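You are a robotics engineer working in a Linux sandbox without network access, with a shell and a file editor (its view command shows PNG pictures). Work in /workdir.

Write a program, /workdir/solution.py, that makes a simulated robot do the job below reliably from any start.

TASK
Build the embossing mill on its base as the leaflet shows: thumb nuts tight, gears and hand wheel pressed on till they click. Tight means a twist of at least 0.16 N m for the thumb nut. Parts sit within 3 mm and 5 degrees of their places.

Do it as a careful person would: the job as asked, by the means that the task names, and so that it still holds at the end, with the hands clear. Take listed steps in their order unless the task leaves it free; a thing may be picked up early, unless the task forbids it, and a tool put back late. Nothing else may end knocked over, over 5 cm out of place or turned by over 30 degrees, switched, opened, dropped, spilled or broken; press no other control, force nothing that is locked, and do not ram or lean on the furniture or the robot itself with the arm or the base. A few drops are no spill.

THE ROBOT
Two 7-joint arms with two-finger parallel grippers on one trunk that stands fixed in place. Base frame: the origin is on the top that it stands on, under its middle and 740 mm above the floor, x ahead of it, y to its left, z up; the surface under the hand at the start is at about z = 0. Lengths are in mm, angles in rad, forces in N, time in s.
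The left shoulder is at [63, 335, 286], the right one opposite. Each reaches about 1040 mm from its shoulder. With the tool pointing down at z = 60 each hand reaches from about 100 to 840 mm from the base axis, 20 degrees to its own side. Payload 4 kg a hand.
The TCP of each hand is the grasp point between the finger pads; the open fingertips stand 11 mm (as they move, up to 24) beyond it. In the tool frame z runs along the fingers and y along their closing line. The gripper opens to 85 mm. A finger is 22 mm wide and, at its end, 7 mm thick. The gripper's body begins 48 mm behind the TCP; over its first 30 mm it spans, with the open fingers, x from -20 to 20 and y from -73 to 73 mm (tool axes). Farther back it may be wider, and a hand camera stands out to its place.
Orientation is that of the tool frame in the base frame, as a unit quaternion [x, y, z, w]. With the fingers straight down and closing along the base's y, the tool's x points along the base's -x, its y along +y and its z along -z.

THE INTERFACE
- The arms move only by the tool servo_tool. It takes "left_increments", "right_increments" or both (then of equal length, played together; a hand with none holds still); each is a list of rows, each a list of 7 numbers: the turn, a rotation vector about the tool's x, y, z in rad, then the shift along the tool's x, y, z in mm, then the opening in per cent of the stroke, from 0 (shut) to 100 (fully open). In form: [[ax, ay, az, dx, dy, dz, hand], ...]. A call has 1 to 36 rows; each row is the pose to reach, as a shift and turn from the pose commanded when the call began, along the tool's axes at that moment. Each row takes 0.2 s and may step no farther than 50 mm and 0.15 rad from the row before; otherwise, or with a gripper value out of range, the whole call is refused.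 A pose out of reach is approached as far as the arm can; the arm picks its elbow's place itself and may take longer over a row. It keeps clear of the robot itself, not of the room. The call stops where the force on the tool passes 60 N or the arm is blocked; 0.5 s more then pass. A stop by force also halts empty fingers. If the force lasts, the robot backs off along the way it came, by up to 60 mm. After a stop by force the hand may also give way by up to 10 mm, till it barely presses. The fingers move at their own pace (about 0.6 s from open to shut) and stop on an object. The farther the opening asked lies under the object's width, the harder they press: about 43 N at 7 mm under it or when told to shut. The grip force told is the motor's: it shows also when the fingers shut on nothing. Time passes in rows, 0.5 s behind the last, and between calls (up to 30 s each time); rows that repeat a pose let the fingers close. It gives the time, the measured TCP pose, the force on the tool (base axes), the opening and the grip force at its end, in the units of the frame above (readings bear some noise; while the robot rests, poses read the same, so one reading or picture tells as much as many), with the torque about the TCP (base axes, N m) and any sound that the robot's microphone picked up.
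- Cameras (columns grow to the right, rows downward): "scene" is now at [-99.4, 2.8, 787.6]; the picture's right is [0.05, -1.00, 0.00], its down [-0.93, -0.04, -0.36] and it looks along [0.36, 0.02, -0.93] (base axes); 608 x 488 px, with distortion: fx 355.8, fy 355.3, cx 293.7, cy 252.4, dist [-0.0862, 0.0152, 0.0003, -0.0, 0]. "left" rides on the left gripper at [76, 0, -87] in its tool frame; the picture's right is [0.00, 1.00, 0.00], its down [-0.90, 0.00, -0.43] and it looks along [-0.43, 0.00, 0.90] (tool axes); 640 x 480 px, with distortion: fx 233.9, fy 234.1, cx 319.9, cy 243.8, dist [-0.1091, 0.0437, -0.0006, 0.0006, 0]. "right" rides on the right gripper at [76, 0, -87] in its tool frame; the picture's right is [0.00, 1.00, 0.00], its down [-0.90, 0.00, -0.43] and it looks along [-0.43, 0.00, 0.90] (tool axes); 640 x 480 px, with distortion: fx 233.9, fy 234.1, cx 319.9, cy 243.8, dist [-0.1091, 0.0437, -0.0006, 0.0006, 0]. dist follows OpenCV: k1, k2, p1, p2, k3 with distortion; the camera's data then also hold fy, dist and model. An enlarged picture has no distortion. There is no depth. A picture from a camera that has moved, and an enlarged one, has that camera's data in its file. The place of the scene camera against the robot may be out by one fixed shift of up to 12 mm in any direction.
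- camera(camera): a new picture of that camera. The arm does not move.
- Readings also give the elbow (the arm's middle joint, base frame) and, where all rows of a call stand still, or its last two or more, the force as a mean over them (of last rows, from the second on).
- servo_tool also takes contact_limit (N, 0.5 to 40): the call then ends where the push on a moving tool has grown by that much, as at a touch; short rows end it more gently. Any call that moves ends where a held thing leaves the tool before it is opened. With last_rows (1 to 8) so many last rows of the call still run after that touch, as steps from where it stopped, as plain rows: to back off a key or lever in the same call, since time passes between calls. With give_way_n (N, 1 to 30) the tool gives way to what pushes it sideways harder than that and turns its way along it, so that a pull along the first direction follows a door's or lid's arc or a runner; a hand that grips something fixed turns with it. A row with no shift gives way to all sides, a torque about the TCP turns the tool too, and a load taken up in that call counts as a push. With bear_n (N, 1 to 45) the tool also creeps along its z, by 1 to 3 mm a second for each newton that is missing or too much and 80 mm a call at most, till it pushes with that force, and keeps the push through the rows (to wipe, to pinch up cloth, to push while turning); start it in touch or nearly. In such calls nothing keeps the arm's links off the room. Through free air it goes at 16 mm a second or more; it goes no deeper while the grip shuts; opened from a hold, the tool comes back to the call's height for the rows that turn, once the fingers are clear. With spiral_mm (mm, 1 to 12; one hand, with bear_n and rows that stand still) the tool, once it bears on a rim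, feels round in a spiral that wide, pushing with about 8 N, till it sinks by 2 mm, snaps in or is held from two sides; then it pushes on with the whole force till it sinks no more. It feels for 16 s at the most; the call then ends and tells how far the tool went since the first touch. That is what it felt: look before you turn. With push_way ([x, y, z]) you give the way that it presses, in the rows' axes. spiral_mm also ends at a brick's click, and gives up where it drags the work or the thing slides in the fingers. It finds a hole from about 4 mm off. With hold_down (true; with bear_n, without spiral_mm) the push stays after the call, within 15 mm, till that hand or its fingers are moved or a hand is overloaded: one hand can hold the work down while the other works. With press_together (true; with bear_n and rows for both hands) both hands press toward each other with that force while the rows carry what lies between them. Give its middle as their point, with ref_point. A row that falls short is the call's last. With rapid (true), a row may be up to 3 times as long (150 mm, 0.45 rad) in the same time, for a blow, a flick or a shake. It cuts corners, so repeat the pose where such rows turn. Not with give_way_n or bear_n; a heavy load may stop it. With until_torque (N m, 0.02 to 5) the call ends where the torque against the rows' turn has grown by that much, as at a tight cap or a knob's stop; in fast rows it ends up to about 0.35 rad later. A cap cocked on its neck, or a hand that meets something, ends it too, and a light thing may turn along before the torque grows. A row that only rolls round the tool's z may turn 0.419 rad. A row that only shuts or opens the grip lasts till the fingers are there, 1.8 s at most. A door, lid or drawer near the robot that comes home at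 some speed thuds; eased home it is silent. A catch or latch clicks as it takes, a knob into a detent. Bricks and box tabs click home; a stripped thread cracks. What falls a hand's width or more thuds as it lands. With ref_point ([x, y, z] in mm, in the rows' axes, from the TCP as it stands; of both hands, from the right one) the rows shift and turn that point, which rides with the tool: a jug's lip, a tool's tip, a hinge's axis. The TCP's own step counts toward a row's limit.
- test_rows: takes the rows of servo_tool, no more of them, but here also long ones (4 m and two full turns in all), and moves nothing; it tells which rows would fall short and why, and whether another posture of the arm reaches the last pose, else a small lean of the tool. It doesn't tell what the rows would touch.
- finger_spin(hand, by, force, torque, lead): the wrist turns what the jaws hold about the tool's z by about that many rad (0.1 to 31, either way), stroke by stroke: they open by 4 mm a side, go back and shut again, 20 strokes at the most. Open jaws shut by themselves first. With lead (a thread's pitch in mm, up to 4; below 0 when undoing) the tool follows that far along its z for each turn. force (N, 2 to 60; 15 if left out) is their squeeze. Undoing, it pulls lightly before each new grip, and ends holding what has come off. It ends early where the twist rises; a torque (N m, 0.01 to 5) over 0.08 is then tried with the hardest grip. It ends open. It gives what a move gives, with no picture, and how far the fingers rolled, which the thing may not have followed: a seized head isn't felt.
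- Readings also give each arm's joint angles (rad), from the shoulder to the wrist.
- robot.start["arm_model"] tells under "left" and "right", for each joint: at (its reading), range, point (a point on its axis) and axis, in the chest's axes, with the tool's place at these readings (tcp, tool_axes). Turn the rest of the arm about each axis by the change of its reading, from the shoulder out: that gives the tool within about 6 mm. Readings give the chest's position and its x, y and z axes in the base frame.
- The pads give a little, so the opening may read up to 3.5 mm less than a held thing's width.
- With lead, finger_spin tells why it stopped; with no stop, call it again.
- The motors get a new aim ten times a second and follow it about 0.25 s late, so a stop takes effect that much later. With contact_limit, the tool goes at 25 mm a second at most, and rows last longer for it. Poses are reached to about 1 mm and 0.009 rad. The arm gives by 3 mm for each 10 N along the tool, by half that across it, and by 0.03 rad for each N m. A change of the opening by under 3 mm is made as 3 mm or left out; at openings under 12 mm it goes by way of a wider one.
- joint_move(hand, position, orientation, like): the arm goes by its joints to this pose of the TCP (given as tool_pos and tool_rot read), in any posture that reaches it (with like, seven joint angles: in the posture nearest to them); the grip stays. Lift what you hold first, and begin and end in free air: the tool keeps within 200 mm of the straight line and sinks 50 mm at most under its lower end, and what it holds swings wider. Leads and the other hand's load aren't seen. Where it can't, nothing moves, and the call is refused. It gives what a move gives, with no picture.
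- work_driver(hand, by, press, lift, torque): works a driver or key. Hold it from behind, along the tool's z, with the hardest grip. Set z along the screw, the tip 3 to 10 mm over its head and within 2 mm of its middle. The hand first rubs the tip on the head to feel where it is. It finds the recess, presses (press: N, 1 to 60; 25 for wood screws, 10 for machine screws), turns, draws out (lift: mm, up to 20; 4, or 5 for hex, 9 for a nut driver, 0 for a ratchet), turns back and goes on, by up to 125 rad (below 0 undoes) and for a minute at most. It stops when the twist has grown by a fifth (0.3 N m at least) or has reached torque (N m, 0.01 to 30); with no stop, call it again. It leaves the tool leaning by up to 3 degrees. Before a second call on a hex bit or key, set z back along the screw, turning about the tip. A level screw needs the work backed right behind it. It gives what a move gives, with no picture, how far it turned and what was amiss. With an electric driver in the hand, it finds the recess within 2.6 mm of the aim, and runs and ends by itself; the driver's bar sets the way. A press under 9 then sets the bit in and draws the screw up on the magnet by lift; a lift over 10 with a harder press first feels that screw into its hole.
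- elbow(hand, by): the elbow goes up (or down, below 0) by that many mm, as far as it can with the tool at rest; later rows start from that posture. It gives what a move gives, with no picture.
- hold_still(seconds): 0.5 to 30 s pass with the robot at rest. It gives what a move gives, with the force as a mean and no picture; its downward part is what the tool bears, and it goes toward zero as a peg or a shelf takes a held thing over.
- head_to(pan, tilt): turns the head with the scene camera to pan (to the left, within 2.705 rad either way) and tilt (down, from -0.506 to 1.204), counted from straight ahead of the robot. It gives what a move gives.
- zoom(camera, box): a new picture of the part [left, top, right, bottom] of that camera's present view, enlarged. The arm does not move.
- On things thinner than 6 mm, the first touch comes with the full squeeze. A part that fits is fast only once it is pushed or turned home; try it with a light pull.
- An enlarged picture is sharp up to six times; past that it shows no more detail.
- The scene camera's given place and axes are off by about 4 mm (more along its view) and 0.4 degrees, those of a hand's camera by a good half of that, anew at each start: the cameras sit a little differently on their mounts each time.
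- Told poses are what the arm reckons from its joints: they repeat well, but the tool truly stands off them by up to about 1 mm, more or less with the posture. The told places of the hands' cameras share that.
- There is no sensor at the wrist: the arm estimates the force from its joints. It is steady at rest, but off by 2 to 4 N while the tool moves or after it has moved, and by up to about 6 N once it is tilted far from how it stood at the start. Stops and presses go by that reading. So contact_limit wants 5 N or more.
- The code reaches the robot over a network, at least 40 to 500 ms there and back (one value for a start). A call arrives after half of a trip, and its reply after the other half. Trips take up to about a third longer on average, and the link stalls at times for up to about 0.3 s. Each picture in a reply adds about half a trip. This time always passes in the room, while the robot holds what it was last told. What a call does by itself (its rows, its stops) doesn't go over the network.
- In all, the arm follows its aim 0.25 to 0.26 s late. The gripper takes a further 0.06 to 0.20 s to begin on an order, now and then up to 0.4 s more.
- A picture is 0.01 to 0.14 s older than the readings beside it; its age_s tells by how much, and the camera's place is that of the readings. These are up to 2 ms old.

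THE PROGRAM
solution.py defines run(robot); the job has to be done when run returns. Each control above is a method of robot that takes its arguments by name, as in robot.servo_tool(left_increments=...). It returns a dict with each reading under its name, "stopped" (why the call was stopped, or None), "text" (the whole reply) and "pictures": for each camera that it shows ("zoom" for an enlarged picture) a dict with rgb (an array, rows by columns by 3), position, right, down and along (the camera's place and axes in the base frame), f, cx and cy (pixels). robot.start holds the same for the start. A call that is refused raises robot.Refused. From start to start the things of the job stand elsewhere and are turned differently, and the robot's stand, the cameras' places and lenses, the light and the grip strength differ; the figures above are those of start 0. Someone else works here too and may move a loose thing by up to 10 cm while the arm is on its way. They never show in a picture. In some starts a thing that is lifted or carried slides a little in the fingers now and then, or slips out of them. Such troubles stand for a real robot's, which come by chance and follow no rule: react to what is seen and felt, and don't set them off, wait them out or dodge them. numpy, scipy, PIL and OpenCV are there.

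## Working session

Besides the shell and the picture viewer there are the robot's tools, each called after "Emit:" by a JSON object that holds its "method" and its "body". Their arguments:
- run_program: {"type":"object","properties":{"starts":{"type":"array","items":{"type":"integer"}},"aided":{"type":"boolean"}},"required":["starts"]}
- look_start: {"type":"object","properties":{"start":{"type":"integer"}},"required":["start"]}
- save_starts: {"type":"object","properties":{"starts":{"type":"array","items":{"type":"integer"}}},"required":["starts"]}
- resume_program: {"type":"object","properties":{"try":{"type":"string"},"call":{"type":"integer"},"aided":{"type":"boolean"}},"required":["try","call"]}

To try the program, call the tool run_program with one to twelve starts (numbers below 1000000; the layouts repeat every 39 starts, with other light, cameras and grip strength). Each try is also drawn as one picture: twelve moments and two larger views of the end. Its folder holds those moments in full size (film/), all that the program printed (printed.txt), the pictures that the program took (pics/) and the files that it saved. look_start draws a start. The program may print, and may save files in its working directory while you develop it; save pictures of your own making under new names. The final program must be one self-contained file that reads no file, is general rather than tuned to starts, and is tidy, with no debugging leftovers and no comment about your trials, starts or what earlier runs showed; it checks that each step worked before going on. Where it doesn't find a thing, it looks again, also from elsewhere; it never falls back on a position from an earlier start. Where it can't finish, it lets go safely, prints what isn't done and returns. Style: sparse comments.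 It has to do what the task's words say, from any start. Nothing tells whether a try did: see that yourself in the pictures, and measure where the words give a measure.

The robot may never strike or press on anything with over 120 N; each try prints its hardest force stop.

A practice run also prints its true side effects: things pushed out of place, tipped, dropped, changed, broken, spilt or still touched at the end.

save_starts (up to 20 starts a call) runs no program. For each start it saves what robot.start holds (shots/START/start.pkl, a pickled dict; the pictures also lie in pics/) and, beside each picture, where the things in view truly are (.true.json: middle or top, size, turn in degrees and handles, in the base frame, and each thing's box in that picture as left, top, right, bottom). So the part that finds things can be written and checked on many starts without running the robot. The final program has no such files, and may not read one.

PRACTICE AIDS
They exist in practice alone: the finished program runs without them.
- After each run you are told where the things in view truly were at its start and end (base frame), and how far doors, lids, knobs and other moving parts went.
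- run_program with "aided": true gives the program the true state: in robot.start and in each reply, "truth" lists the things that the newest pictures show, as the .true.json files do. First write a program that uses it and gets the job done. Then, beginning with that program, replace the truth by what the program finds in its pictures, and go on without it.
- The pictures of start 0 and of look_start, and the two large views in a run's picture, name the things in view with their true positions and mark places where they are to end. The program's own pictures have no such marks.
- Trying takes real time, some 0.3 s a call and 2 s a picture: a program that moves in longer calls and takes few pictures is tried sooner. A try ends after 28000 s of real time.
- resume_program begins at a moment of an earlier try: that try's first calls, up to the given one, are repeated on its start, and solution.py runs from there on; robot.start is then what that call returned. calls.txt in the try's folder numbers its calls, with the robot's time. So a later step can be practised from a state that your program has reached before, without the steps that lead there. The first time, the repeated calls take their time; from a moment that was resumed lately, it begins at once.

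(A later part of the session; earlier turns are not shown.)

Emit:
{"method": "run_program", "body": {"starts": [17]}}

```text
start 17: the program ran to its end; ended at 314 s after 122 calls; force stops 0; side effects: none; picture: runs/012_start17/film.png
truly, at the start (base frame, mm): side cheek middle [197.0, -59.0, 20.0], turned 6.0 degrees; side cheek middle [149.0, 90.0, 20.0], turned -100.0 degrees; white bearing middle [188.0, 453.0, 20.0], turned 83.0 degrees; white bearing middle [412.0, 471.0, 20.0], turned 25.0 degrees; black bearing middle [315.0, 201.0, 9.0], turned 28.0 degrees; black bearing middle [385.0, 168.0, 9.0], turned -2.0 degrees; pressure pad middle [292.0, 342.0, 4.0], turned -51.0 degrees; pressure pad middle [238.0, 182.0, 4.0], turned 166.0 degrees; feed table middle [553.0, 436.0, 28.0], turned 24.0 degrees; feed table middle [408.0, 352.0, 28.0], turned 6.0 degrees; plain roller middle [432.0, 1.0, 22.0], turned -173.0 degrees; patterned roller middle [504.0, 13.0, 22.0], turned -174.0 degrees; top bridge middle [527.0, -367.0, 16.0], turned 40.0 degrees; thumb nut middle [198.0, -161.0, 9.0], turned 80.0 degrees; thumb nut middle [380.0, -264.0, 9.0], turned -35.0 degrees; thumb nut middle [307.0, -155.0, 9.0], turned -67.0 degrees
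truly, at the end (base frame, mm): side cheek middle [297.0, 80.0, 34.0], turned -90.0 degrees; side cheek middle [297.0, -60.0, 34.0], turned -90.0 degrees; white bearing middle [188.0, 453.0, 20.0], turned 83.0 degrees; white bearing middle [412.0, 456.0, 20.0], turned 37.0 degrees; black bearing middle [315.0, 201.0, 9.0], turned 28.0 degrees; black bearing middle [385.0, 168.0, 9.0], turned -2.0 degrees; pressure pad middle [292.0, 342.0, 4.0], turned -51.0 degrees; pressure pad middle [238.0, 182.0, 4.0], turned 166.0 degrees; feed table middle [348.0, 11.0, 42.0], turned 90.0 degrees; feed table middle [248.0, 11.0, 42.0], turned 90.0 degrees; plain roller middle [297.0, -4.0, 54.0], turned 180.0 degrees; patterned roller middle [504.0, 13.0, 22.0], turned -173.0 degrees; top bridge middle [527.0, -367.0, 16.0], turned 40.0 degrees; thumb nut middle [198.0, -161.0, 9.0], turned 80.0 degrees; thumb nut middle [380.0, -264.0, 9.0], turned -35.0 degrees; thumb nut middle [307.0, -155.0, 9.0], turned -67.0 degrees
EXC
```

```bash
cd /workdir && cat $(ls -d runs/*_start17 | tail -1)/log.txt | tail -n +28 | grep -v '] zoom' | cut -c1-260 | head -90
```

```text
[28 47s r59] update 19 [('pressure pad', 291.9, 342.6, 3.9, 39, 1.81), ('black bearing', 314.5, 202.0, 8.9, 119, 1.78), ('blue gear', 353.2, -330.4, 6.0, 14, 1.75), ('side cheek', 148.5, 90.9, 20.0, 170, 1.74), ('pressure pad', 237.4, 182.4, 3.9, 76, 1.73), ('
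[28 47s r59] CKPT prepared call 28
[28 47s r59] mill [296.07  10.53   0.65   0.04   0.19  -0.04] bench [-350.16 -599.35  451.53  602.64] corr [array([-2.4 , -1.08,  6.54,  0.13,  0.12,  0.1 ]), array([ 1.18, -0.7 ,  2.25, -0.06,  0.37, -0.13]), array([ 1.82,  0.49,  1.32,  0.43, -0.15,  0.16])]
[28 47s r59] ===== 1 feed table
[28 47s r60] choose ('feed table', 'left', 1.14, 'grasp', array([  -0.  ,   -0.  ,   55.63, -127.26,  127.26,    0.03]), 'tilt', 0, 'open', np.float64(70.0), 'rel', 0.0, array([50.,  0., 14.])) (0.7s)
[29 72s r73] servo_tool left 21 {} [552.7, 439.8, 140.5] gap 70.4 F [-1.7, -0.3, 1.8]  
[30 72s r75] update 19 [('feed table', 551.7, 435.6, 27.5, 114, 1.58)]
[30 72s r75] choose ('feed table', 'left', 0.04, 'grasp', array([   0.  ,    0.  ,   55.63,  127.26, -127.26,    0.03]), 'tilt', 0, 'open', np.float64(70.0), 'rel', 0.0, array([50.,  0., 14.])) (0.4s)
[31 75s r77] servo_tool left 3 {} [551.4, 436.0, 79.8] gap 70.4 F [-0.7, -0.7, 1.3]  
[32 77s r78] servo_tool left 1 {'contact_limit': 9} [551.9, 435.2, 55.8] gap 70.4 F [0.4, -0.4, 1.4]  
[33 78s r80] servo_tool left 1 {'contact_limit': 40} [551.5, 434.7, 55.3] gap 53.7 F [-0.3, -0.7, 1.5]  
[34 83s r85] servo_tool left 21 {} [346.9, 10.9, 97.9] gap 53.7 F [1.6, -0.6, -0.4]  
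[35 83s r86] sight_load 0.65 moved [ 0.21 -0.23 -0.23] [-0.1   0.39 -0.13]
[36 83s r87] sight_mill [-0.05 -0.25 -0.01 -0.   -0.08  0.03] (0.7s)
[37 85s r88] servo_tool left 2 {} [346.7, 9.8, 93.5] gap 53.7 F [0.5, -1.4, -2.0]  
[38 87s r90] servo_tool left 5 {'contact_limit': 8} [346.6, 10.0, 83.3] gap 53.7 F [2.5, -1.4, 0.9]  
[39 88s r91] servo_tool left 1 {'contact_limit': 15} [346.6, 9.6, 69.9] gap 53.7 F [1.8, -3.3, -0.2]  
[40 90s r92] servo_tool left 1 {'contact_limit': 40} [345.8, 10.2, 70.2] gap 60.7 F [1.8, 0.1, 0.7]  
[41 91s r93] servo_tool left 2 {} [346.0, 10.7, 99.6] gap 60.7 F [-0.6, -0.4, 0.2]  
[42 91s r94] offset ('feed table', 0.77, array([ 0.41,  0.75, -0.62,  0.25, -0.04,  0.1 ])) (0.6s)
[42 91s r94] CKPT p1 call 42
[42 91s r94] ===== 2 feed table
[42 91s r94] choose ('feed table', 'left', 0.7, 'grasp', array([  -0.  ,   -0.  ,   55.64, -127.26,  127.26,    0.04]), 'tilt', 0, 'open', np.float64(70.0), 'rel', 0.0, array([-50.,   0.,  14.])) (0.2s)
[43 96s r97] servo_tool left 18 {} [407.6, 352.9, 138.2] gap 69.5 F [0.8, -0.1, 2.0]  
[44 96s r99] update 20 [('white bearing', 410.0, 471.4, 20.1, 115, 1.64), ('feed table', 406.5, 351.5, 27.4, 97, 1.58), ('pressure pad', 290.3, 342.1, 3.9, 38, 1.08)]
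[44 96s r99] choose ('feed table', 'left', 0.05, 'grasp', array([   0.  ,    0.  ,   55.63,  127.26, -127.26,    0.03]), 'tilt', 0, 'open', np.float64(70.0), 'rel', 0.0, array([-50.,   0.,  14.])) (0.2s)
[45 98s r100] servo_tool left 2 {} [406.7, 351.3, 79.0] gap 69.5 F [-0.7, -1.6, 0.8]  
[46 100s r101] servo_tool left 1 {'contact_limit': 9} [406.9, 351.6, 56.2] gap 69.5 F [1.2, -1.4, 2.3]  
[47 101s r102] servo_tool left 1 {'contact_limit': 40} [406.9, 351.6, 56.2] gap 53.7 F [1.2, -1.8, 2.6]  
[48 107s r108] servo_tool left 21 {} [246.7, 10.6, 97.9] gap 53.7 F [1.0, -0.1, -0.3]  
[49 107s r108] sight_load 0.64 moved [ 0.39 -0.52  1.69] [-0.25  0.95 -0.22]
[50 107s r109] sight_mill [ 0.25 -0.17  0.03  0.    0.03 -0.01] (0.6s)
[51 108s r110] servo_tool left 2 {} [248.1, 9.8, 94.8] gap 53.7 F [0.3, 0.5, -0.2]  
[52 110s r112] servo_tool left 4 {'contact_limit': 8} [247.2, 10.0, 86.2] gap 53.7 F [3.5, -1.1, -0.2]  
[53 111s r113] servo_tool left 1 {'contact_limit': 15} [247.0, 11.2, 72.6] gap 53.7 F [2.8, 0.1, 0.7]  
[54 112s r115] servo_tool left 1 {'contact_limit': 40} [246.8, 11.1, 72.0] gap 60.7 F [0.4, -0.2, 2.4]  
[55 113s r115] servo_tool left 2 {} [246.9, 11.3, 100.7] gap 60.7 F [0.7, -0.5, 0.7]  
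[56 113s r116] offset ('feed table', 0.75, array([ 0.34,  0.71, -0.55,  0.6 ,  0.14,  0.05])) (0.7s)
[56 113s r116] CKPT p2 call 56
[56 113s r116] ===== 3 side cheek
[56 113s r123] choose ('side cheek', 'left', 1.29, 'grasp', array([   0.  ,    0.  ,   53.58, -180.  ,    0.  ,    0.01]), 'tilt', 0, 'open', np.float64(36.0), 'rel', 0.0, array([  0., -70.,  14.])) (7.2s)
[57 129s r133] servo_tool left 36 {} [157.0, 81.3, 150.8] gap 36.1 F [1.4, -0.9, 0.7]  
[58 131s r135] servo_tool left 7 {} [148.4, 91.3, 138.1] gap 36.1 F [1.4, -0.7, 2.5]  
[59 131s r136] update 19 [('side cheek', 148.2, 90.4, 20.2, 170, 1.78)]
[59 131s r139] choose ('side cheek', 'left', 0.66, 'grasp', array([  -0.03,    0.  ,   53.59, -180.  ,   -0.  ,   -0.07]), 'tilt', 0, 'open', np.float64(36.0), 'rel', 0.0, array([  0., -70.,  14.])) (3.3s)
[60 136s r142] servo_tool left 2 {} [148.6, 90.1, 72.1] gap 36.1 F [0.0, 0.2, 1.6]  
[61 138s r143] servo_tool left 1 {'contact_limit': 9} [148.0, 90.5, 53.1] gap 36.1 F [0.2, 0.2, 0.8]  
[62 139s r144] servo_tool left 1 {'contact_limit': 40} [147.9, 90.4, 52.8] gap 20.0 F [1.9, 0.0, 1.5]  
[63 143s r151] servo_tool left 14 {} [297.3, -59.9, 207.2] gap 20.0 F [-0.4, 0.2, 0.2]  
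[64 143s r151] sight_load 0.84 moved [-1.13  0.15 -0.8 ] [ 0.12 -0.61  0.12]
[65 143s r152] sight_mill [ 0.29 -0.32  0.33 -0.05  0.01  0.03] (0.7s)
[66 144s r154] servo_tool left 2 {} [295.7, -59.8, 201.3] gap 20.0 F [0.1, -0.3, 0.4]  
[67 146s r157] servo_tool left 5 {'contact_limit': 8} [296.5, -60.2, 190.2] gap 20.0 F [1.7, -0.3, -0.1]  
[68 152s r166] servo_tool left 3 {'contact_limit': 15} [296.0, -60.2, 68.6] gap 20.0 F [1.5, -0.4, 0.4]  
[69 153s r168] servo_tool left 1 {'contact_limit': 40} [296.1, -59.9, 68.8] gap 26.8 F [1.9, -1.2, 1.8]  
[70 154s r169] servo_tool left 5 {} [296.9, -59.9, 207.3] gap 26.8 F [0.6, -0.3, 1.1]  
[71 154s r170] offset ('side cheek', 0.83, array([ 0.06, -0.19, -0.03,  0.14,  0.04,  0.54])) (0.6s)
[71 154s r170] CKPT p3 call 71
[71 154s r170] ===== 4 side cheek
[71 154s r198] choose ('side cheek', 'left', 2.2, 'grasp', array([-13.2 ,  -0.  ,  47.49,  -0.  , 160.  ,  -0.  ]), 'tilt', 20, 'open', np.float64(36.0), 'rel', 0.0, 'RELOCATE') (28.5s)
[72 187s r216] servo_tool left 18 {} [197.2, -70.8, 132.0] gap 35.6 F [0.0, 1.8, 2.1]  
[73 187s r218] update 18 [('side cheek', 195.3, -57.4, 19.7, 96, 1.67), ('thumb nut', 196.5, -160.4, 9.0, 0, 1.63)]
[73 187s r249] choose ('side cheek', 'left', 1.61, 'grasp', array([-16.31,  -0.  ,  47.43,   0.  , 160.09,  -0.  ]), 'tilt', 20, 'open', np.float64(36.0), 'rel', 0.0, 'RELOCATE') (31.8s)
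[74 219s r269] servo_tool left 2 {} [196.9, -74.3, 72.4] gap 35.6 F [0.4, 2.2, 1.4]  
[75 220s r270] servo_tool left 1 {'contact_limit': 9} [196.7, -73.3, 47.7] gap 35.6 F [0.0, 2.3, 1.9]  
[76 222s r271] servo_tool left 1 {'contact_limit': 40} [196.8, -73.5, 48.0] gap 20.0 F [0.4, 2.6, 1.9]  
[77 227s r279] servo_tool left 23 {} [475.4, 308.5, 78.0] gap 20.0 F [0.6, 2.0, 0.6]  
[78 227s r280] sight_load 0.88 moved [-0.    0.42 -0.11] [ 0.51 -0.16  0.23]
[79 228s r282] servo_tool left 1 {} [476.3, 308.8, 53.7] gap 20.0 F [0.2, 2.1, 0.2]  
[80 230s r283] servo_tool left 4 {'contact_limit': 6} [476.2, 308.5, 47.8] gap 20.0 F [0.4, 1.6, 0.5]  
[81 231s r285] servo_tool left 1 {'contact_limit': 40} [476.0, 308.6, 46.6] gap 26.4 F [0.9, 2.1, 0.9]  
[82 232s r286] servo_tool left 3 {} [475.5, 308.0, 117.3] gap 26.8 F [0.5, 1.7, 2.1]  
[82 232s r287] choose ('side cheek', 'left', 1.25, 'grasp', array([   0.07,   -0.  ,   53.6 ,    0.  , -179.87,   -0.  ]), 'tilt', 0, 'open', np.float64(36.0), 'rel', 0.0, array([ 0., 70., 14.])) (1.5s)
[83 235s r289] servo_tool left 5 {} [476.4, 324.9, 139.0] gap 36.3 F [2.0, -1.3, 0.4]  
[84 235s r290] update 18 [('side cheek', 475.3, 324.1, 19.8, 90, 1.75)]
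[84 235s r292] choose ('side cheek', 'left', 0.7, 'grasp', array([ -0.01,   0.  ,  53.59,   0.  , 179.98,   0.  ]), 'tilt', 0, 'open', np.float64(36.0), 'rel', 0.0, array([ 0., 70., 14.])) (1.4s)
[85 238s r294] servo_tool left 2 {} [474.6, 323.6, 70.0] gap 36.3 F [0.4, 0.5, 0.7]  
[86 240s r294] servo_tool left 1 {'contact_limit': 9} [475.9, 324.4, 54.4] gap 36.3 F [1.3, -1.0, 2.5]  
[87 241s r296] servo_tool left 1 {'contact_limit': 40} [475.1, 324.5, 54.5] gap 20.0 F [1.1, -1.1, 3.6]  
[88 246s r305] servo_tool left 21 {} [295.9, 81.2, 207.2] gap 20.0 F [1.6, 0.4, -1.6]  
[89 246s r306] sight_load 0.82 moved [1.16 0.21 1.02] [ 0.11 -1.28  0.06]
[90 246s r307] sight_mill [ 0.03  0.18  0.01  0.03  0.03 -0.02] (0.7s)
[91 247s r309] servo_tool left 2 {} [299.9, 80.3, 201.8] gap 20.0 F [0.8, -0.5, 0.5]  
[92 249s r311] servo_tool left 4 {'contact_limit': 8} [298.7, 80.2, 192.9] gap 20.0 F [3.5, 1.8, 0.8]  
[93 250s r314] servo_tool left 3 {'contact_limit': 15} [298.6, 80.0, 182.4] gap 20.0 F [1.5, -0.4, 2.5] STOP stopped in row 1 (left hand): the force on the tool changed by as much as was asked; the commanded pose now lies on the row's line, as far along as the
[93 250s r314]    text: left joints allow a turn about the tool's z of: [2.094, -5.585] | stopped in row 1 (left hand): the force on the tool changed by as much as was asked; the commanded pose now lies on the row's line, as far along as the tool got
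[94 252s r316] servo_tool left 3 {} [298.5, 79.7, 208.3] gap 20.0 F [2.4, 1.2, -1.8]  
[95 252s r316] sight_load 0.81 moved [-0.27 -0.01 -0.25] [ 0.07 -1.43  0.04]
[96 252s r317] sight_mill [ 0.02  0.13 -0.17  0.03  0.03 -0.01] (0.8s)
[97 253s r319] servo_tool left 2 {} [299.5, 80.1, 201.6] gap 20.0 F [0.6, -0.4, -1.6]  
```

```bash
cd /workdir && cat runs/012_start17/log.txt | tail -n +128 | grep -v '] zoom' | cut -c1-230 | tail -48
```

```text
[102 263s r337] ===== 5 plain roller
[102 263s r344] choose ('plain roller', 'left', 3.46, 'grasp', array([ -0.  , -15.  ,  17.62, 127.28, 127.28,  -0.  ]), 'tilt', 0, 'open', 39, 'rel', 21.5, array([ 0.,  0., 54.])) (7.5s)
[103 279s r354] servo_tool left 36 {} [497.7, -37.0, 147.2] gap 38.7 F [0.8, -0.9, 1.8]  
[104 280s r355] servo_tool left 5 {} [430.9, 1.3, 123.0] gap 38.7 F [0.7, -0.9, 0.6]  
[105 280s r357] update 17 [('patterned roller', 502.8, 12.2, 21.5, 2, 1.36), ('plain roller', 432.1, 0.2, 21.3, 2, 1.11)]
[105 280s r364] choose ('plain roller', 'left', 2.97, 'grasp', array([  -0.  ,  -15.01,   17.63, -127.26, -127.26,   -0.05]), 'tilt', 0, 'open', 47, 'rel', 21.5, array([ 0.,  0., 54.])) (7.1s)
[106 290s r370] servo_tool left 2 {} [432.0, -0.5, 66.6] gap 46.9 F [2.4, -0.4, 1.3]  
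[107 292s r371] servo_tool left 1 {'contact_limit': 9} [432.1, 0.5, 39.3] gap 46.9 F [1.1, -1.5, 2.0]  
[108 293s r372] servo_tool left 1 {'contact_limit': 40} [432.2, 0.6, 39.5] gap 31.2 F [1.1, -1.4, 2.2]  
[109 297s r376] servo_tool left 13 {} [296.6, -3.7, 102.2] gap 31.2 F [1.3, 0.3, -1.9]  
[110 297s r377] sight_load 0.61 moved [-0.59 -0.25 -2.1 ] [-0.   -0.04 -0.26]
[111 297s r378] sight_mill [ 0.07 -0.81  0.19 -0.06 -0.   -0.02] (0.7s)
[112 298s r379] servo_tool left 2 {} [296.6, -4.9, 96.1] gap 31.2 F [-0.4, 0.0, -1.8]  
[113 299s r380] servo_tool left 2 {'contact_limit': 8} [296.8, -4.6, 91.3] gap 31.2 F [1.3, 0.1, -0.9]  
[114 301s r382] servo_tool left 1 {'contact_limit': 40} [296.9, -4.7, 91.8] gap 38.1 F [0.9, 0.2, 2.1]  
[115 302s r383] servo_tool left 2 {} [296.4, -4.5, 102.4] gap 38.1 F [-0.5, -1.3, 0.8]  
[116 302s r384] offset ('plain roller', 0.73, array([-0.09, -0.37,  6.22, -0.1 , -0.  , -0.12])) (0.6s)
[116 302s r384] CKPT p5 call 116
[116 302s r384] ===== 6 white bearing
[116 302s r384] choose ('white bearing', 'left', 0.59, 'grasp', array([  0.01,   0.  ,  44.58, 180.  ,   0.  ,  -0.02]), 'tilt', 0, 'open', np.float64(36.0), 'rel', 0.0, array([ 0., 70., 54.])) (0.4s)
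[117 307s r387] servo_tool left 19 {} [408.6, 471.6, 129.2] gap 37.6 F [0.7, 0.0, 2.1]  
[118 307s r388] update 15 [('white bearing', 411.2, 470.9, 20.7, 115, 1.62)]
[118 307s r389] choose ('white bearing', 'left', 0.04, 'grasp', array([ -0.03,   0.  ,  44.59, 180.  ,   0.  ,   0.11]), 'tilt', 0, 'open', np.float64(36.0), 'rel', 0.0, array([ 0., 70., 54.])) (0.2s)
[119 309s r390] servo_tool left 2 {} [412.1, 470.6, 70.7] gap 37.6 F [0.9, -1.0, 2.0]  
[120 311s r391] servo_tool left 1 {'contact_limit': 9} [410.6, 471.1, 46.0] gap 37.6 F [2.0, 0.0, 2.6]  
[121 312s r392] servo_tool left 1 {'contact_limit': 40} [410.7, 471.1, 46.0] gap 20.0 F [1.9, 0.4, 2.6]  
[122 314s r394] servo_tool left 5 {} [410.7, 471.6, 187.7] gap 10.8 F [-0.7, -0.4, 1.6] STOP stopped in row 4 (left hand): the held thing left the tool; the commanded pose is now the measured one 
[122 314s r394]    text: left joints allow a turn about the tool's z of: [2.793, -4.363] | stopped in row 4 (left hand): the held thing left the tool; the commanded pose is now the measured one
[122 314s r394] Traceback (most recent call last):
  File "solution.py", line 1531, in run
    job.fit(kind, job.open_seats(seats)); save(job, f'p{n}')
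    ~~~~~~~^^^^^^^^^^^^^^^^^^^^^^^^^^^^^
  File "solution.py", line 1446, in fit
    self.insert(plan, seat)
    ~~~~~~~~~~~^^^^^^^^^^^^
  File "solution.py", line 1406, in insert
    arm.travel(tool_at(kind.entry + HOVER), [tool_at(plan.release)])
    ~~~~~~~~~~^^^^^^^^^^^^^^^^^^^^^^^^^^^^^^^^^^^^^^^^^^^^^^^^^^^^^^
  File "solution.py", line 1039, in travel
    self.play(poses, opening)
    ~~~~~~~~~^^^^^^^^^^^^^^^^
  File "solution.py", line 964, in play
    self.check_load()
    ~~~~~~~~~~~~~~~^^
  File "solution.py", line 977, in check_load
    raise Slipped(f'the {self.load.kind.name} left the fingers')
<run_path>.Slipped: the white bearing left the fingers
```

View /workdir/runs/012_start17/film.png

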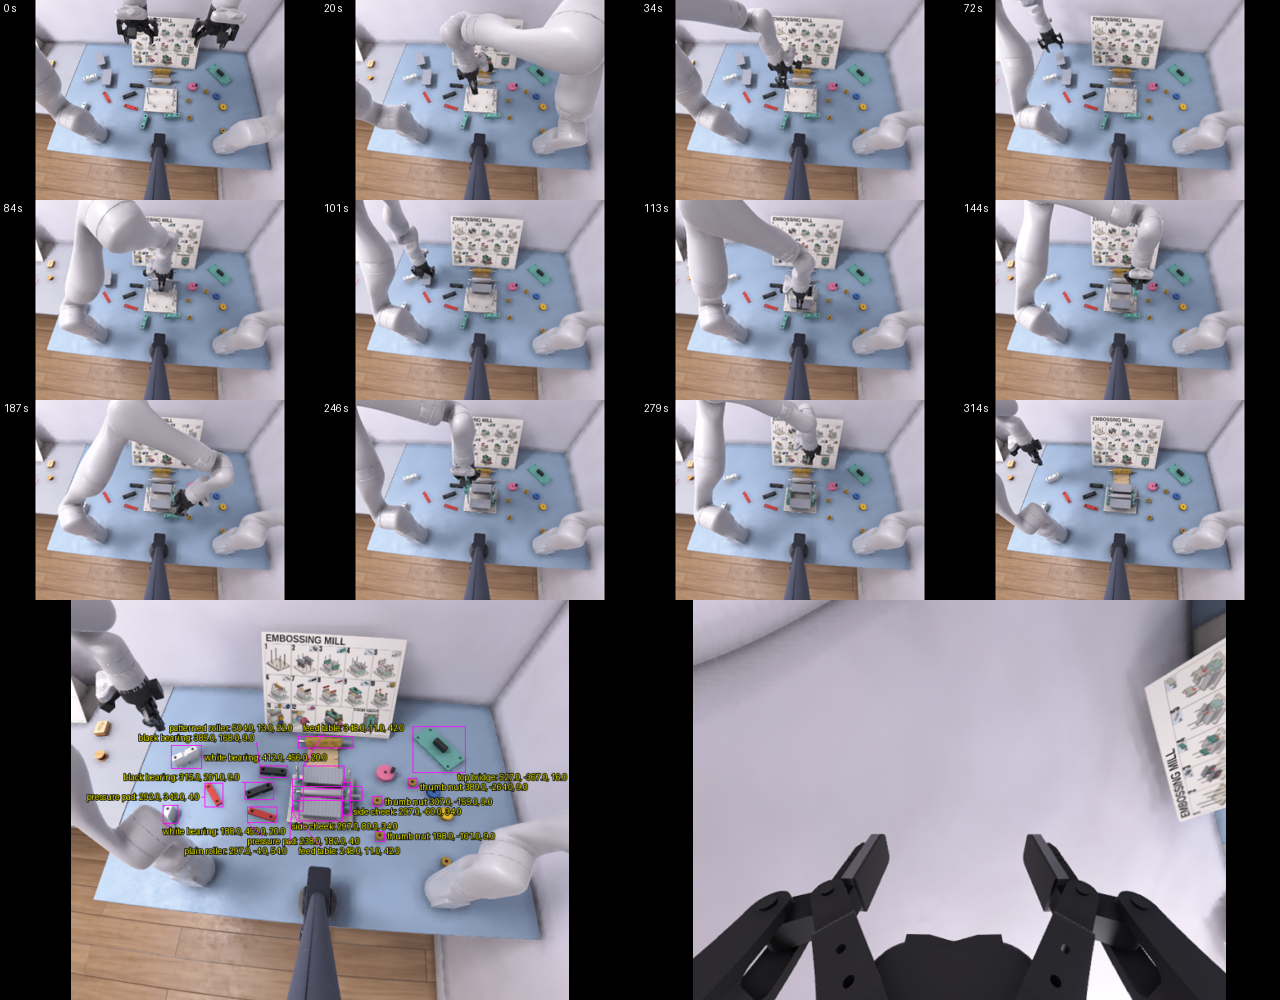

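```bash
cd /workdir && wc -l src/*.py dev/*.py && cat dev/build.sh
```

```text
    56 src/00_head.py
   149 src/10_shapes.py
   116 src/20_vision.py
   127 src/30_parts.py
   124 src/40_detect.py
   147 src/50_arm.py
   133 src/60_world.py
   205 src/70_motion.py
   125 src/80_plan.py
   270 src/90_job.py
    50 dev/basic.py
   101 dev/basic2.py
    25 dev/col.py
    25 dev/dims.py
    20 dev/dims2.py
    29 dev/dims3.py
    29 dev/dims4.py
    29 dev/feas.py
    63 dev/harness.py
    34 dev/kin.py
    32 dev/kin0.py
    24 dev/lay.py
    35 dev/load.py
    18 dev/main_steps.py
     8 dev/main_survey.py
    14 dev/meas.py
    25 dev/mkworlds.py
    17 dev/mont.py
     7 dev/show.py
     9 dev/t1.py
    20 dev/t2.py
     7 dev/t3.py
    10 dev/t4.py
  2083 total
#!/bin/bash
cd /workdir
if [ -z "$1" ]; then cat src/*.py > solution.py; else cat src/*.py dev/harness.py dev/main_$1.py > solution.py; fi
python3 -m py_compile solution.py && wc -l solution.py
```

```bash
cd /workdir && cat src/00_head.py src/10_shapes.py src/20_vision.py
```

```text
"""Builds the embossing mill: finds each part, plans a grasp that also suits its seat, fits it and checks it."""
import collections
import copy
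import functools
import itertools

import cv2
import numpy as np
from numpy import pi
from numpy.linalg import inv, norm
from scipy.spatial.transform import Rotation

X, Y, Z = np.eye(3)


class Trouble(Exception):
    """A step did not work; it may be tried again."""


def frame(R=np.eye(3), p=(0, 0, 0)):
    T = np.eye(4)
    T[:3, :3], T[:3, 3] = R, p
    return T


def shift(*p):
    return frame(p=np.ravel(p))


def turn(vector):
    return frame(Rotation.from_rotvec(vector).as_matrix())


def nudge(x):
    return shift(x[:3]) @ turn(x[3:6])


def carry(T, points):
    return np.asarray(points, float) @ T[:3, :3].T + T[:3, 3]


def unit(v):
    return v / norm(v, axis=-1, keepdims=True)


def rotvec(T):
    return Rotation.from_matrix(T[..., :3, :3]).as_rotvec()


def between(A, B, t):
    return frame(A[:3, :3], A[:3, 3] + t * (B[:3, 3] - A[:3, 3])) @ turn(t * rotvec(inv(A) @ B))


def spaced(lo, hi, step):
    n = max(1, int(round((hi - lo) / step)))
    return lo + (np.arange(n) + 0.5) * (hi - lo) / n


# ---------------------------------------------------------------- shapes

class Solid:
    """A box, or a cylinder along one axis, given by its bounds."""

    def __init__(self, x, y, z, axis=None, edged=True, painted=True):
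        self.lo, self.hi = np.array([v if np.ndim(v) else (-v, v) for v in (x, y, z)], float).T
        self.mid, self.half = (self.lo + self.hi) / 2, (self.hi - self.lo) / 2
        self.axis, self.edged, self.painted = axis, edged, painted
        if axis is not None:
            self.across = [(axis + 1) % 3, (axis + 2) % 3]
            self.radius = self.half[self.across[0]]

    def distance(self, points):
        d = np.abs(points - self.mid)
        if self.axis is None:
            d = d - self.half
        else:
            d = np.stack([norm(d[..., self.across], axis=-1) - self.radius, d[..., self.axis] - self.half[self.axis]], -1)
        return norm(np.maximum(d, 0), axis=-1) + np.minimum(d.max(-1), 0)

    def hides(self, points, eye, grow):
        start, way = points - self.mid, eye - points + 1e-9
        a, b = (-self.half - grow - start) / way, (self.half + grow - start) / way
        enter, leave = np.maximum(np.minimum(a, b).max(1), 0), np.minimum(np.maximum(a, b).min(1), 1)
        if self.axis is not None:
            s, w = start[:, self.across], way[:, self.across]
            t = np.clip(-(s * w).sum(1) / (w * w).sum(1), enter, leave)
            return (enter < leave) & (norm(s + t[:, None] * w, axis=1) < self.radius + grow)
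        return enter < leave

    def ring(self, angles):
        u, v = np.eye(3)[self.across]
        return np.outer(np.cos(angles), u) + np.outer(np.sin(angles), v)

    def corners(self):
        if self.axis is None:
            return self.mid + self.half * np.array(list(itertools.product((-1, 1), repeat=3)))
        rim = self.mid + self.radius * self.ring(spaced(0, 2 * pi, 0.3))
        along = np.eye(3)[self.axis] * self.half
        return np.vstack([rim - along, rim + along])

    def edges(self, step):
        if self.axis is None:
            pairs = itertools.combinations(self.corners(), 2)
            return np.vstack([segment(a, b, step, 1.5) for a, b in pairs if np.count_nonzero(np.abs(a - b) > 1e-6) == 1])
        angles = spaced(0, 2 * pi, min(step / self.radius, 0.26))
        along = np.eye(3)[self.axis] * self.half
        return np.vstack([np.c_[self.mid + s * along + self.radius * self.ring(angles), self.ring(angles + pi / 2)] for s in (-1, 1)])

    def flanks(self, eye, step):
        d = (eye - self.mid)[self.across]
        if norm(d) < 1.05 * self.radius:
            return np.zeros((0, 6))
        angles = np.arctan2(d[1], d[0]) + np.array([-1, 1]) * np.arccos(self.radius / norm(d))
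        along = np.eye(3)[self.axis] * self.half
        return np.vstack([segment(p - along, p + along, step, 0.7) for p in self.mid + self.radius * self.ring(angles)])

    def skin(self, step):
        grid = [np.linspace(a, b, int(np.ceil((b - a) / step)) + 1) for a, b in zip(self.lo, self.hi)]
        points = np.stack(np.meshgrid(*grid), -1).reshape(-1, 3)
        points = points[np.abs(self.distance(points)) < 1e-6]
        if self.axis is None:
            return points
        rim = self.radius * self.ring(spaced(0, 2 * pi, min(step / self.radius, 0.8)))
        axis = self.mid + np.outer(grid[self.axis] - self.mid[self.axis], np.eye(3)[self.axis])
        return np.vstack([points, (axis[:, None] + rim).reshape(-1, 3)])


def rod(radius, z, x=0.0, y=0.0, **more):
    return Solid((x - radius, x + radius), (y - radius, y + radius), z, axis=2, **more)


def axle(radius, y, z=0.0, **more):
    return Solid(radius, y, (z - radius, z + radius), axis=1, **more)


def segment(a, b, step, trim=0.0):
    a, b = np.array(a, float), np.array(b, float)
    length = norm(b - a)
    trim = min(trim, length / 3)
    points = a + np.outer(spaced(trim, length - trim, step), (b - a) / length)
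    return np.c_[points, np.tile((b - a) / length, (len(points), 1))]


def polygon(corners, step, trim=0.0):
    return np.vstack([segment(a, b, step, trim) for a, b in zip(corners, np.roll(corners, 1, 0))])


class Shape:
    """Solids less cuts, with the edges that a picture shows of them (rows of point and direction)."""

    def __init__(self, solids, cuts=(), lines=(), step=2.0):
        self.solids, self.cuts, self.step = solids, cuts, step
        edges = np.vstack([np.zeros((0, 6))] + [s.edges(step) for s in [*solids, *cuts] if s.edged])
        keep = np.abs(self.distance(edges[:, :3])) < 0.05
        for cut in cuts:
            keep &= cut.distance(edges[:, :3]) > -0.05
            if cut.axis == 1:
                keep &= norm((edges[:, :3] - cut.mid)[:, cut.across], axis=1) > cut.radius - 0.05
        self.edges = np.vstack([edges[keep], *lines])
        self.corners = np.vstack([s.corners() for s in solids])
        self.box = Solid(*zip(self.corners.min(0), self.corners.max(0)))
        self.mid, self.radius = self.box.mid, norm(self.corners - self.box.mid, axis=1).max()

    def skin(self):
        return np.vstack([s.skin(np.clip(s.half.min() / 3, 4, 8)) for s in self.solids])

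    def distance(self, points):
        return np.min([s.distance(points) for s in self.solids], 0)

    def hides(self, points, eye, grow):
        hidden = self.box.hides(points, eye, grow + 0.2)
        if hidden.any():
            hidden[hidden] = np.any([s.hides(points[hidden], eye, grow) & (s.distance(eye) > 8) for s in self.solids], 0)
        return hidden

    def outline(self, eye):
        round_ones = [s.flanks(eye, self.step) for s in self.solids if s.edged and s.axis is not None]
        edges = np.vstack([self.edges, *round_ones])
        return edges[~self.hides(edges[:, :3], eye, -0.15)]


def distances(points, obstacles, limit):
    """From each point to the nearest of the (shape, pose) obstacles, told up to the limit."""
    flat = points.reshape(-1, 3)
    least, lo, hi = np.full(len(flat), float(limit)), flat.min(0), flat.max(0)
    for shape, pose in obstacles:
        centre = carry(pose, shape.mid)
        if norm(centre - np.clip(centre, lo, hi)) < shape.radius + limit:
            local = (flat - pose[:3, 3]) @ pose[:3, :3]
            off = np.abs(local - shape.mid) < shape.box.half + limit
            near = np.flatnonzero(off[:, 0] & off[:, 1] & off[:, 2])
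            if len(near):
                least[near] = np.minimum(least[near], shape.distance(local[near]))
    return least.reshape(points.shape[:-1])


def block(x, y, z, axis=None):
    return Shape([Solid(x, y, z, axis, edged=False)])


def strut(a, b, radius):
    z = unit(np.subtract(b, a))
    x = unit(np.cross(np.eye(3)[np.argmin(np.abs(z))], z))
    return block(radius, radius, (0, norm(np.subtract(b, a))), 2), frame(np.c_[x, np.cross(z, x), z], a)


# ---------------------------------------------------------------- pictures

def camera_frame(picture):
    axes = np.array([picture['right'], picture['down'], picture['along']]).T
    return frame(Rotation.from_matrix(axes).as_matrix(), picture['position'])


class View:
    """An enlarged (so undistorted) picture, and the things known to stand in its way."""

    def __init__(self, picture, correction=np.eye(4), blockers=()):
        self.told = camera_frame(picture)
        self.pose = self.told @ correction
        self.f, self.centre = picture['f'], np.array([picture['cx'], picture['cy']])
        self.image = cv2.GaussianBlur(picture['rgb'].astype(np.float32), (0, 0), 0.8)
        self.size = np.array(self.image.shape[1::-1])
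        self.blockers = list(blockers)

    @property
    def eye(self):
        return self.pose[:3, 3]

    def project(self, points):
        c = (points - self.eye) @ self.pose[:3, :3]
        return self.f * c[..., :2] / np.maximum(c[..., 2:], 1.0) + self.centre

    def ground(self, pixels, height):
        rays = ((pixels - self.centre) / self.f) @ self.pose[:3, :2].T + self.pose[:3, 2]
        return self.eye + rays * (height - self.eye[2]) / np.minimum(rays[..., 2:], -0.02)

    def window(self, zoom, corner):
        part = copy.copy(self)
        part.f, part.centre = self.f * zoom, (self.centre + 0.5) * zoom - 0.5 - corner
        return part

    def sample(self, pixels):
        return cv2.remap(self.image, pixels.astype(np.float32), None, cv2.INTER_LINEAR, borderMode=cv2.BORDER_REPLICATE)

    def shows(self, points, others=()):
        pixels = self.project(points)
        seen = ((pixels > 3) & (pixels < self.size - 4)).all(1)
        for shape, pose in [*self.blockers, *others]:
            index = np.flatnonzero(seen)
            if len(index):
                local = inv(pose)
                seen[index] = ~shape.hides(carry(local, points[index]), carry(local, self.eye), 0.5)
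        return seen


def find_edges(view, shape, pose, reach, others=()):
    """For each visible edge point: the picture's edge within reach (mm) across it, and how clear that is."""
    edges = shape.outline(carry(inv(pose), view.eye))
    edges = edges[view.shows(carry(pose, edges[:, :3]), others)]
    scale = view.f / norm(carry(pose, shape.mid) - view.eye)
    pixels = view.project(carry(pose, edges[:, :3]))
    along = view.project(carry(pose, edges[:, :3] + 0.1 * edges[:, 3:])) - pixels
    keep = norm(along, axis=1) > 0.02 * scale
    points, pixels, along = edges[keep, :3], pixels[keep], unit(along[keep])
    normal = along[:, ::-1] * (1, -1)
    if not len(points):
        return points, normal, np.zeros(0), np.zeros(0), np.zeros(0), scale
    n = int(np.clip(np.ceil(reach * scale), 2, 60))
    offsets = np.arange(-n - 2, n + 3)
    across = pixels[:, None] + normal[:, None] * offsets[:, None]
    profile = np.mean([view.sample(across + k * along[:, None]) for k in (-1.5, 0, 1.5)], 0)
    slope = norm(profile[:, 2:] - profile[:, :-2], axis=2) / np.sqrt(profile[:, 1:-1].mean(2) / 128 + 0.1)
    before, here, after = slope[:, :-2], slope[:, 1:-1], slope[:, 2:]
    clear = np.where((here >= before) & (here > after), here ** 2 / (here ** 2 + 12.0 ** 2), 0)
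    best = np.argmax(clear * np.exp(-(offsets[2:-2] / n) ** 2), 1)
    before, here, after, clear = (a[np.arange(len(best)), best] for a in (before, here, after, clear))
    offset = best - n + np.clip(0.5 * (after - before) / np.maximum(2 * here - before - after, 1e-6), -0.5, 0.5)
    return points, normal, (normal * pixels).sum(1) + offset, clear, offset, scale


def align(views, shape, poses_of, sigma, reaches, others=()):
    """The parameters, spread by sigma about zero, for which poses_of lays the shape on the views' edges."""
    sigma = np.asarray(sigma, float)
    x = np.zeros(len(sigma))
    for reach in reaches:
        found = [find_edges(v, shape, T, reach, others) for v, T in zip(views, poses_of(x))]
        weight = np.concatenate([f[3] for f in found])
        if weight.sum() < 5:
            break
        width = np.concatenate([np.full(len(f[3]), max(0.3 * reach, 0.6 / f[5])) for f in found])

        def misses(x):
            return np.concatenate([((v.project(carry(T, f[0])) * f[1]).sum(1) - f[2]) / f[5]
                                   for v, T, f in zip(views, poses_of(x), found)]) / width

        miss = misses(x)
        J = np.stack([(misses(x + step) - miss) * 1e3 for step in np.diag(sigma) * 1e-3], 1)
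        u = np.zeros(len(x))
        for _ in range(6):
            w = 0.3 * weight / (1 + (miss + J @ u) ** 2) ** 1.5
            u = -np.linalg.solve(J.T @ (J * w[:, None]) + np.eye(len(x)), J.T @ (w * miss) + x / sigma)
        x = x + u * sigma
    return x


def fit_pose(views, shape, pose, sigma, reaches, axes=np.eye(4), others=()):
    """The pose moved onto the views' edges; sigma holds for shifts and turns along the given axes."""
    pivot = frame(axes[:3, :3], carry(pose, shape.mid))
    rest = inv(pivot) @ pose
    x = align(views, shape, lambda x: [pivot @ nudge(x) @ rest] * len(views), sigma, reaches, others)
    return pivot @ nudge(x) @ rest


def edge_score(view, shape, pose, others=()):
    """How much of the visible outline lies on edges, and what share of the outline is visible."""
    points, _, _, clear, offset, scale = find_edges(view, shape, pose, 1.0, others)
    if len(points) < 8:
        return 0.0, 0.0
    on_edge = np.sqrt(clear) * np.exp(-(offset / max(0.6 * scale, 1.3)) ** 2)
    return on_edge.mean(), len(points) / len(shape.outline(carry(inv(pose), view.eye)))
```

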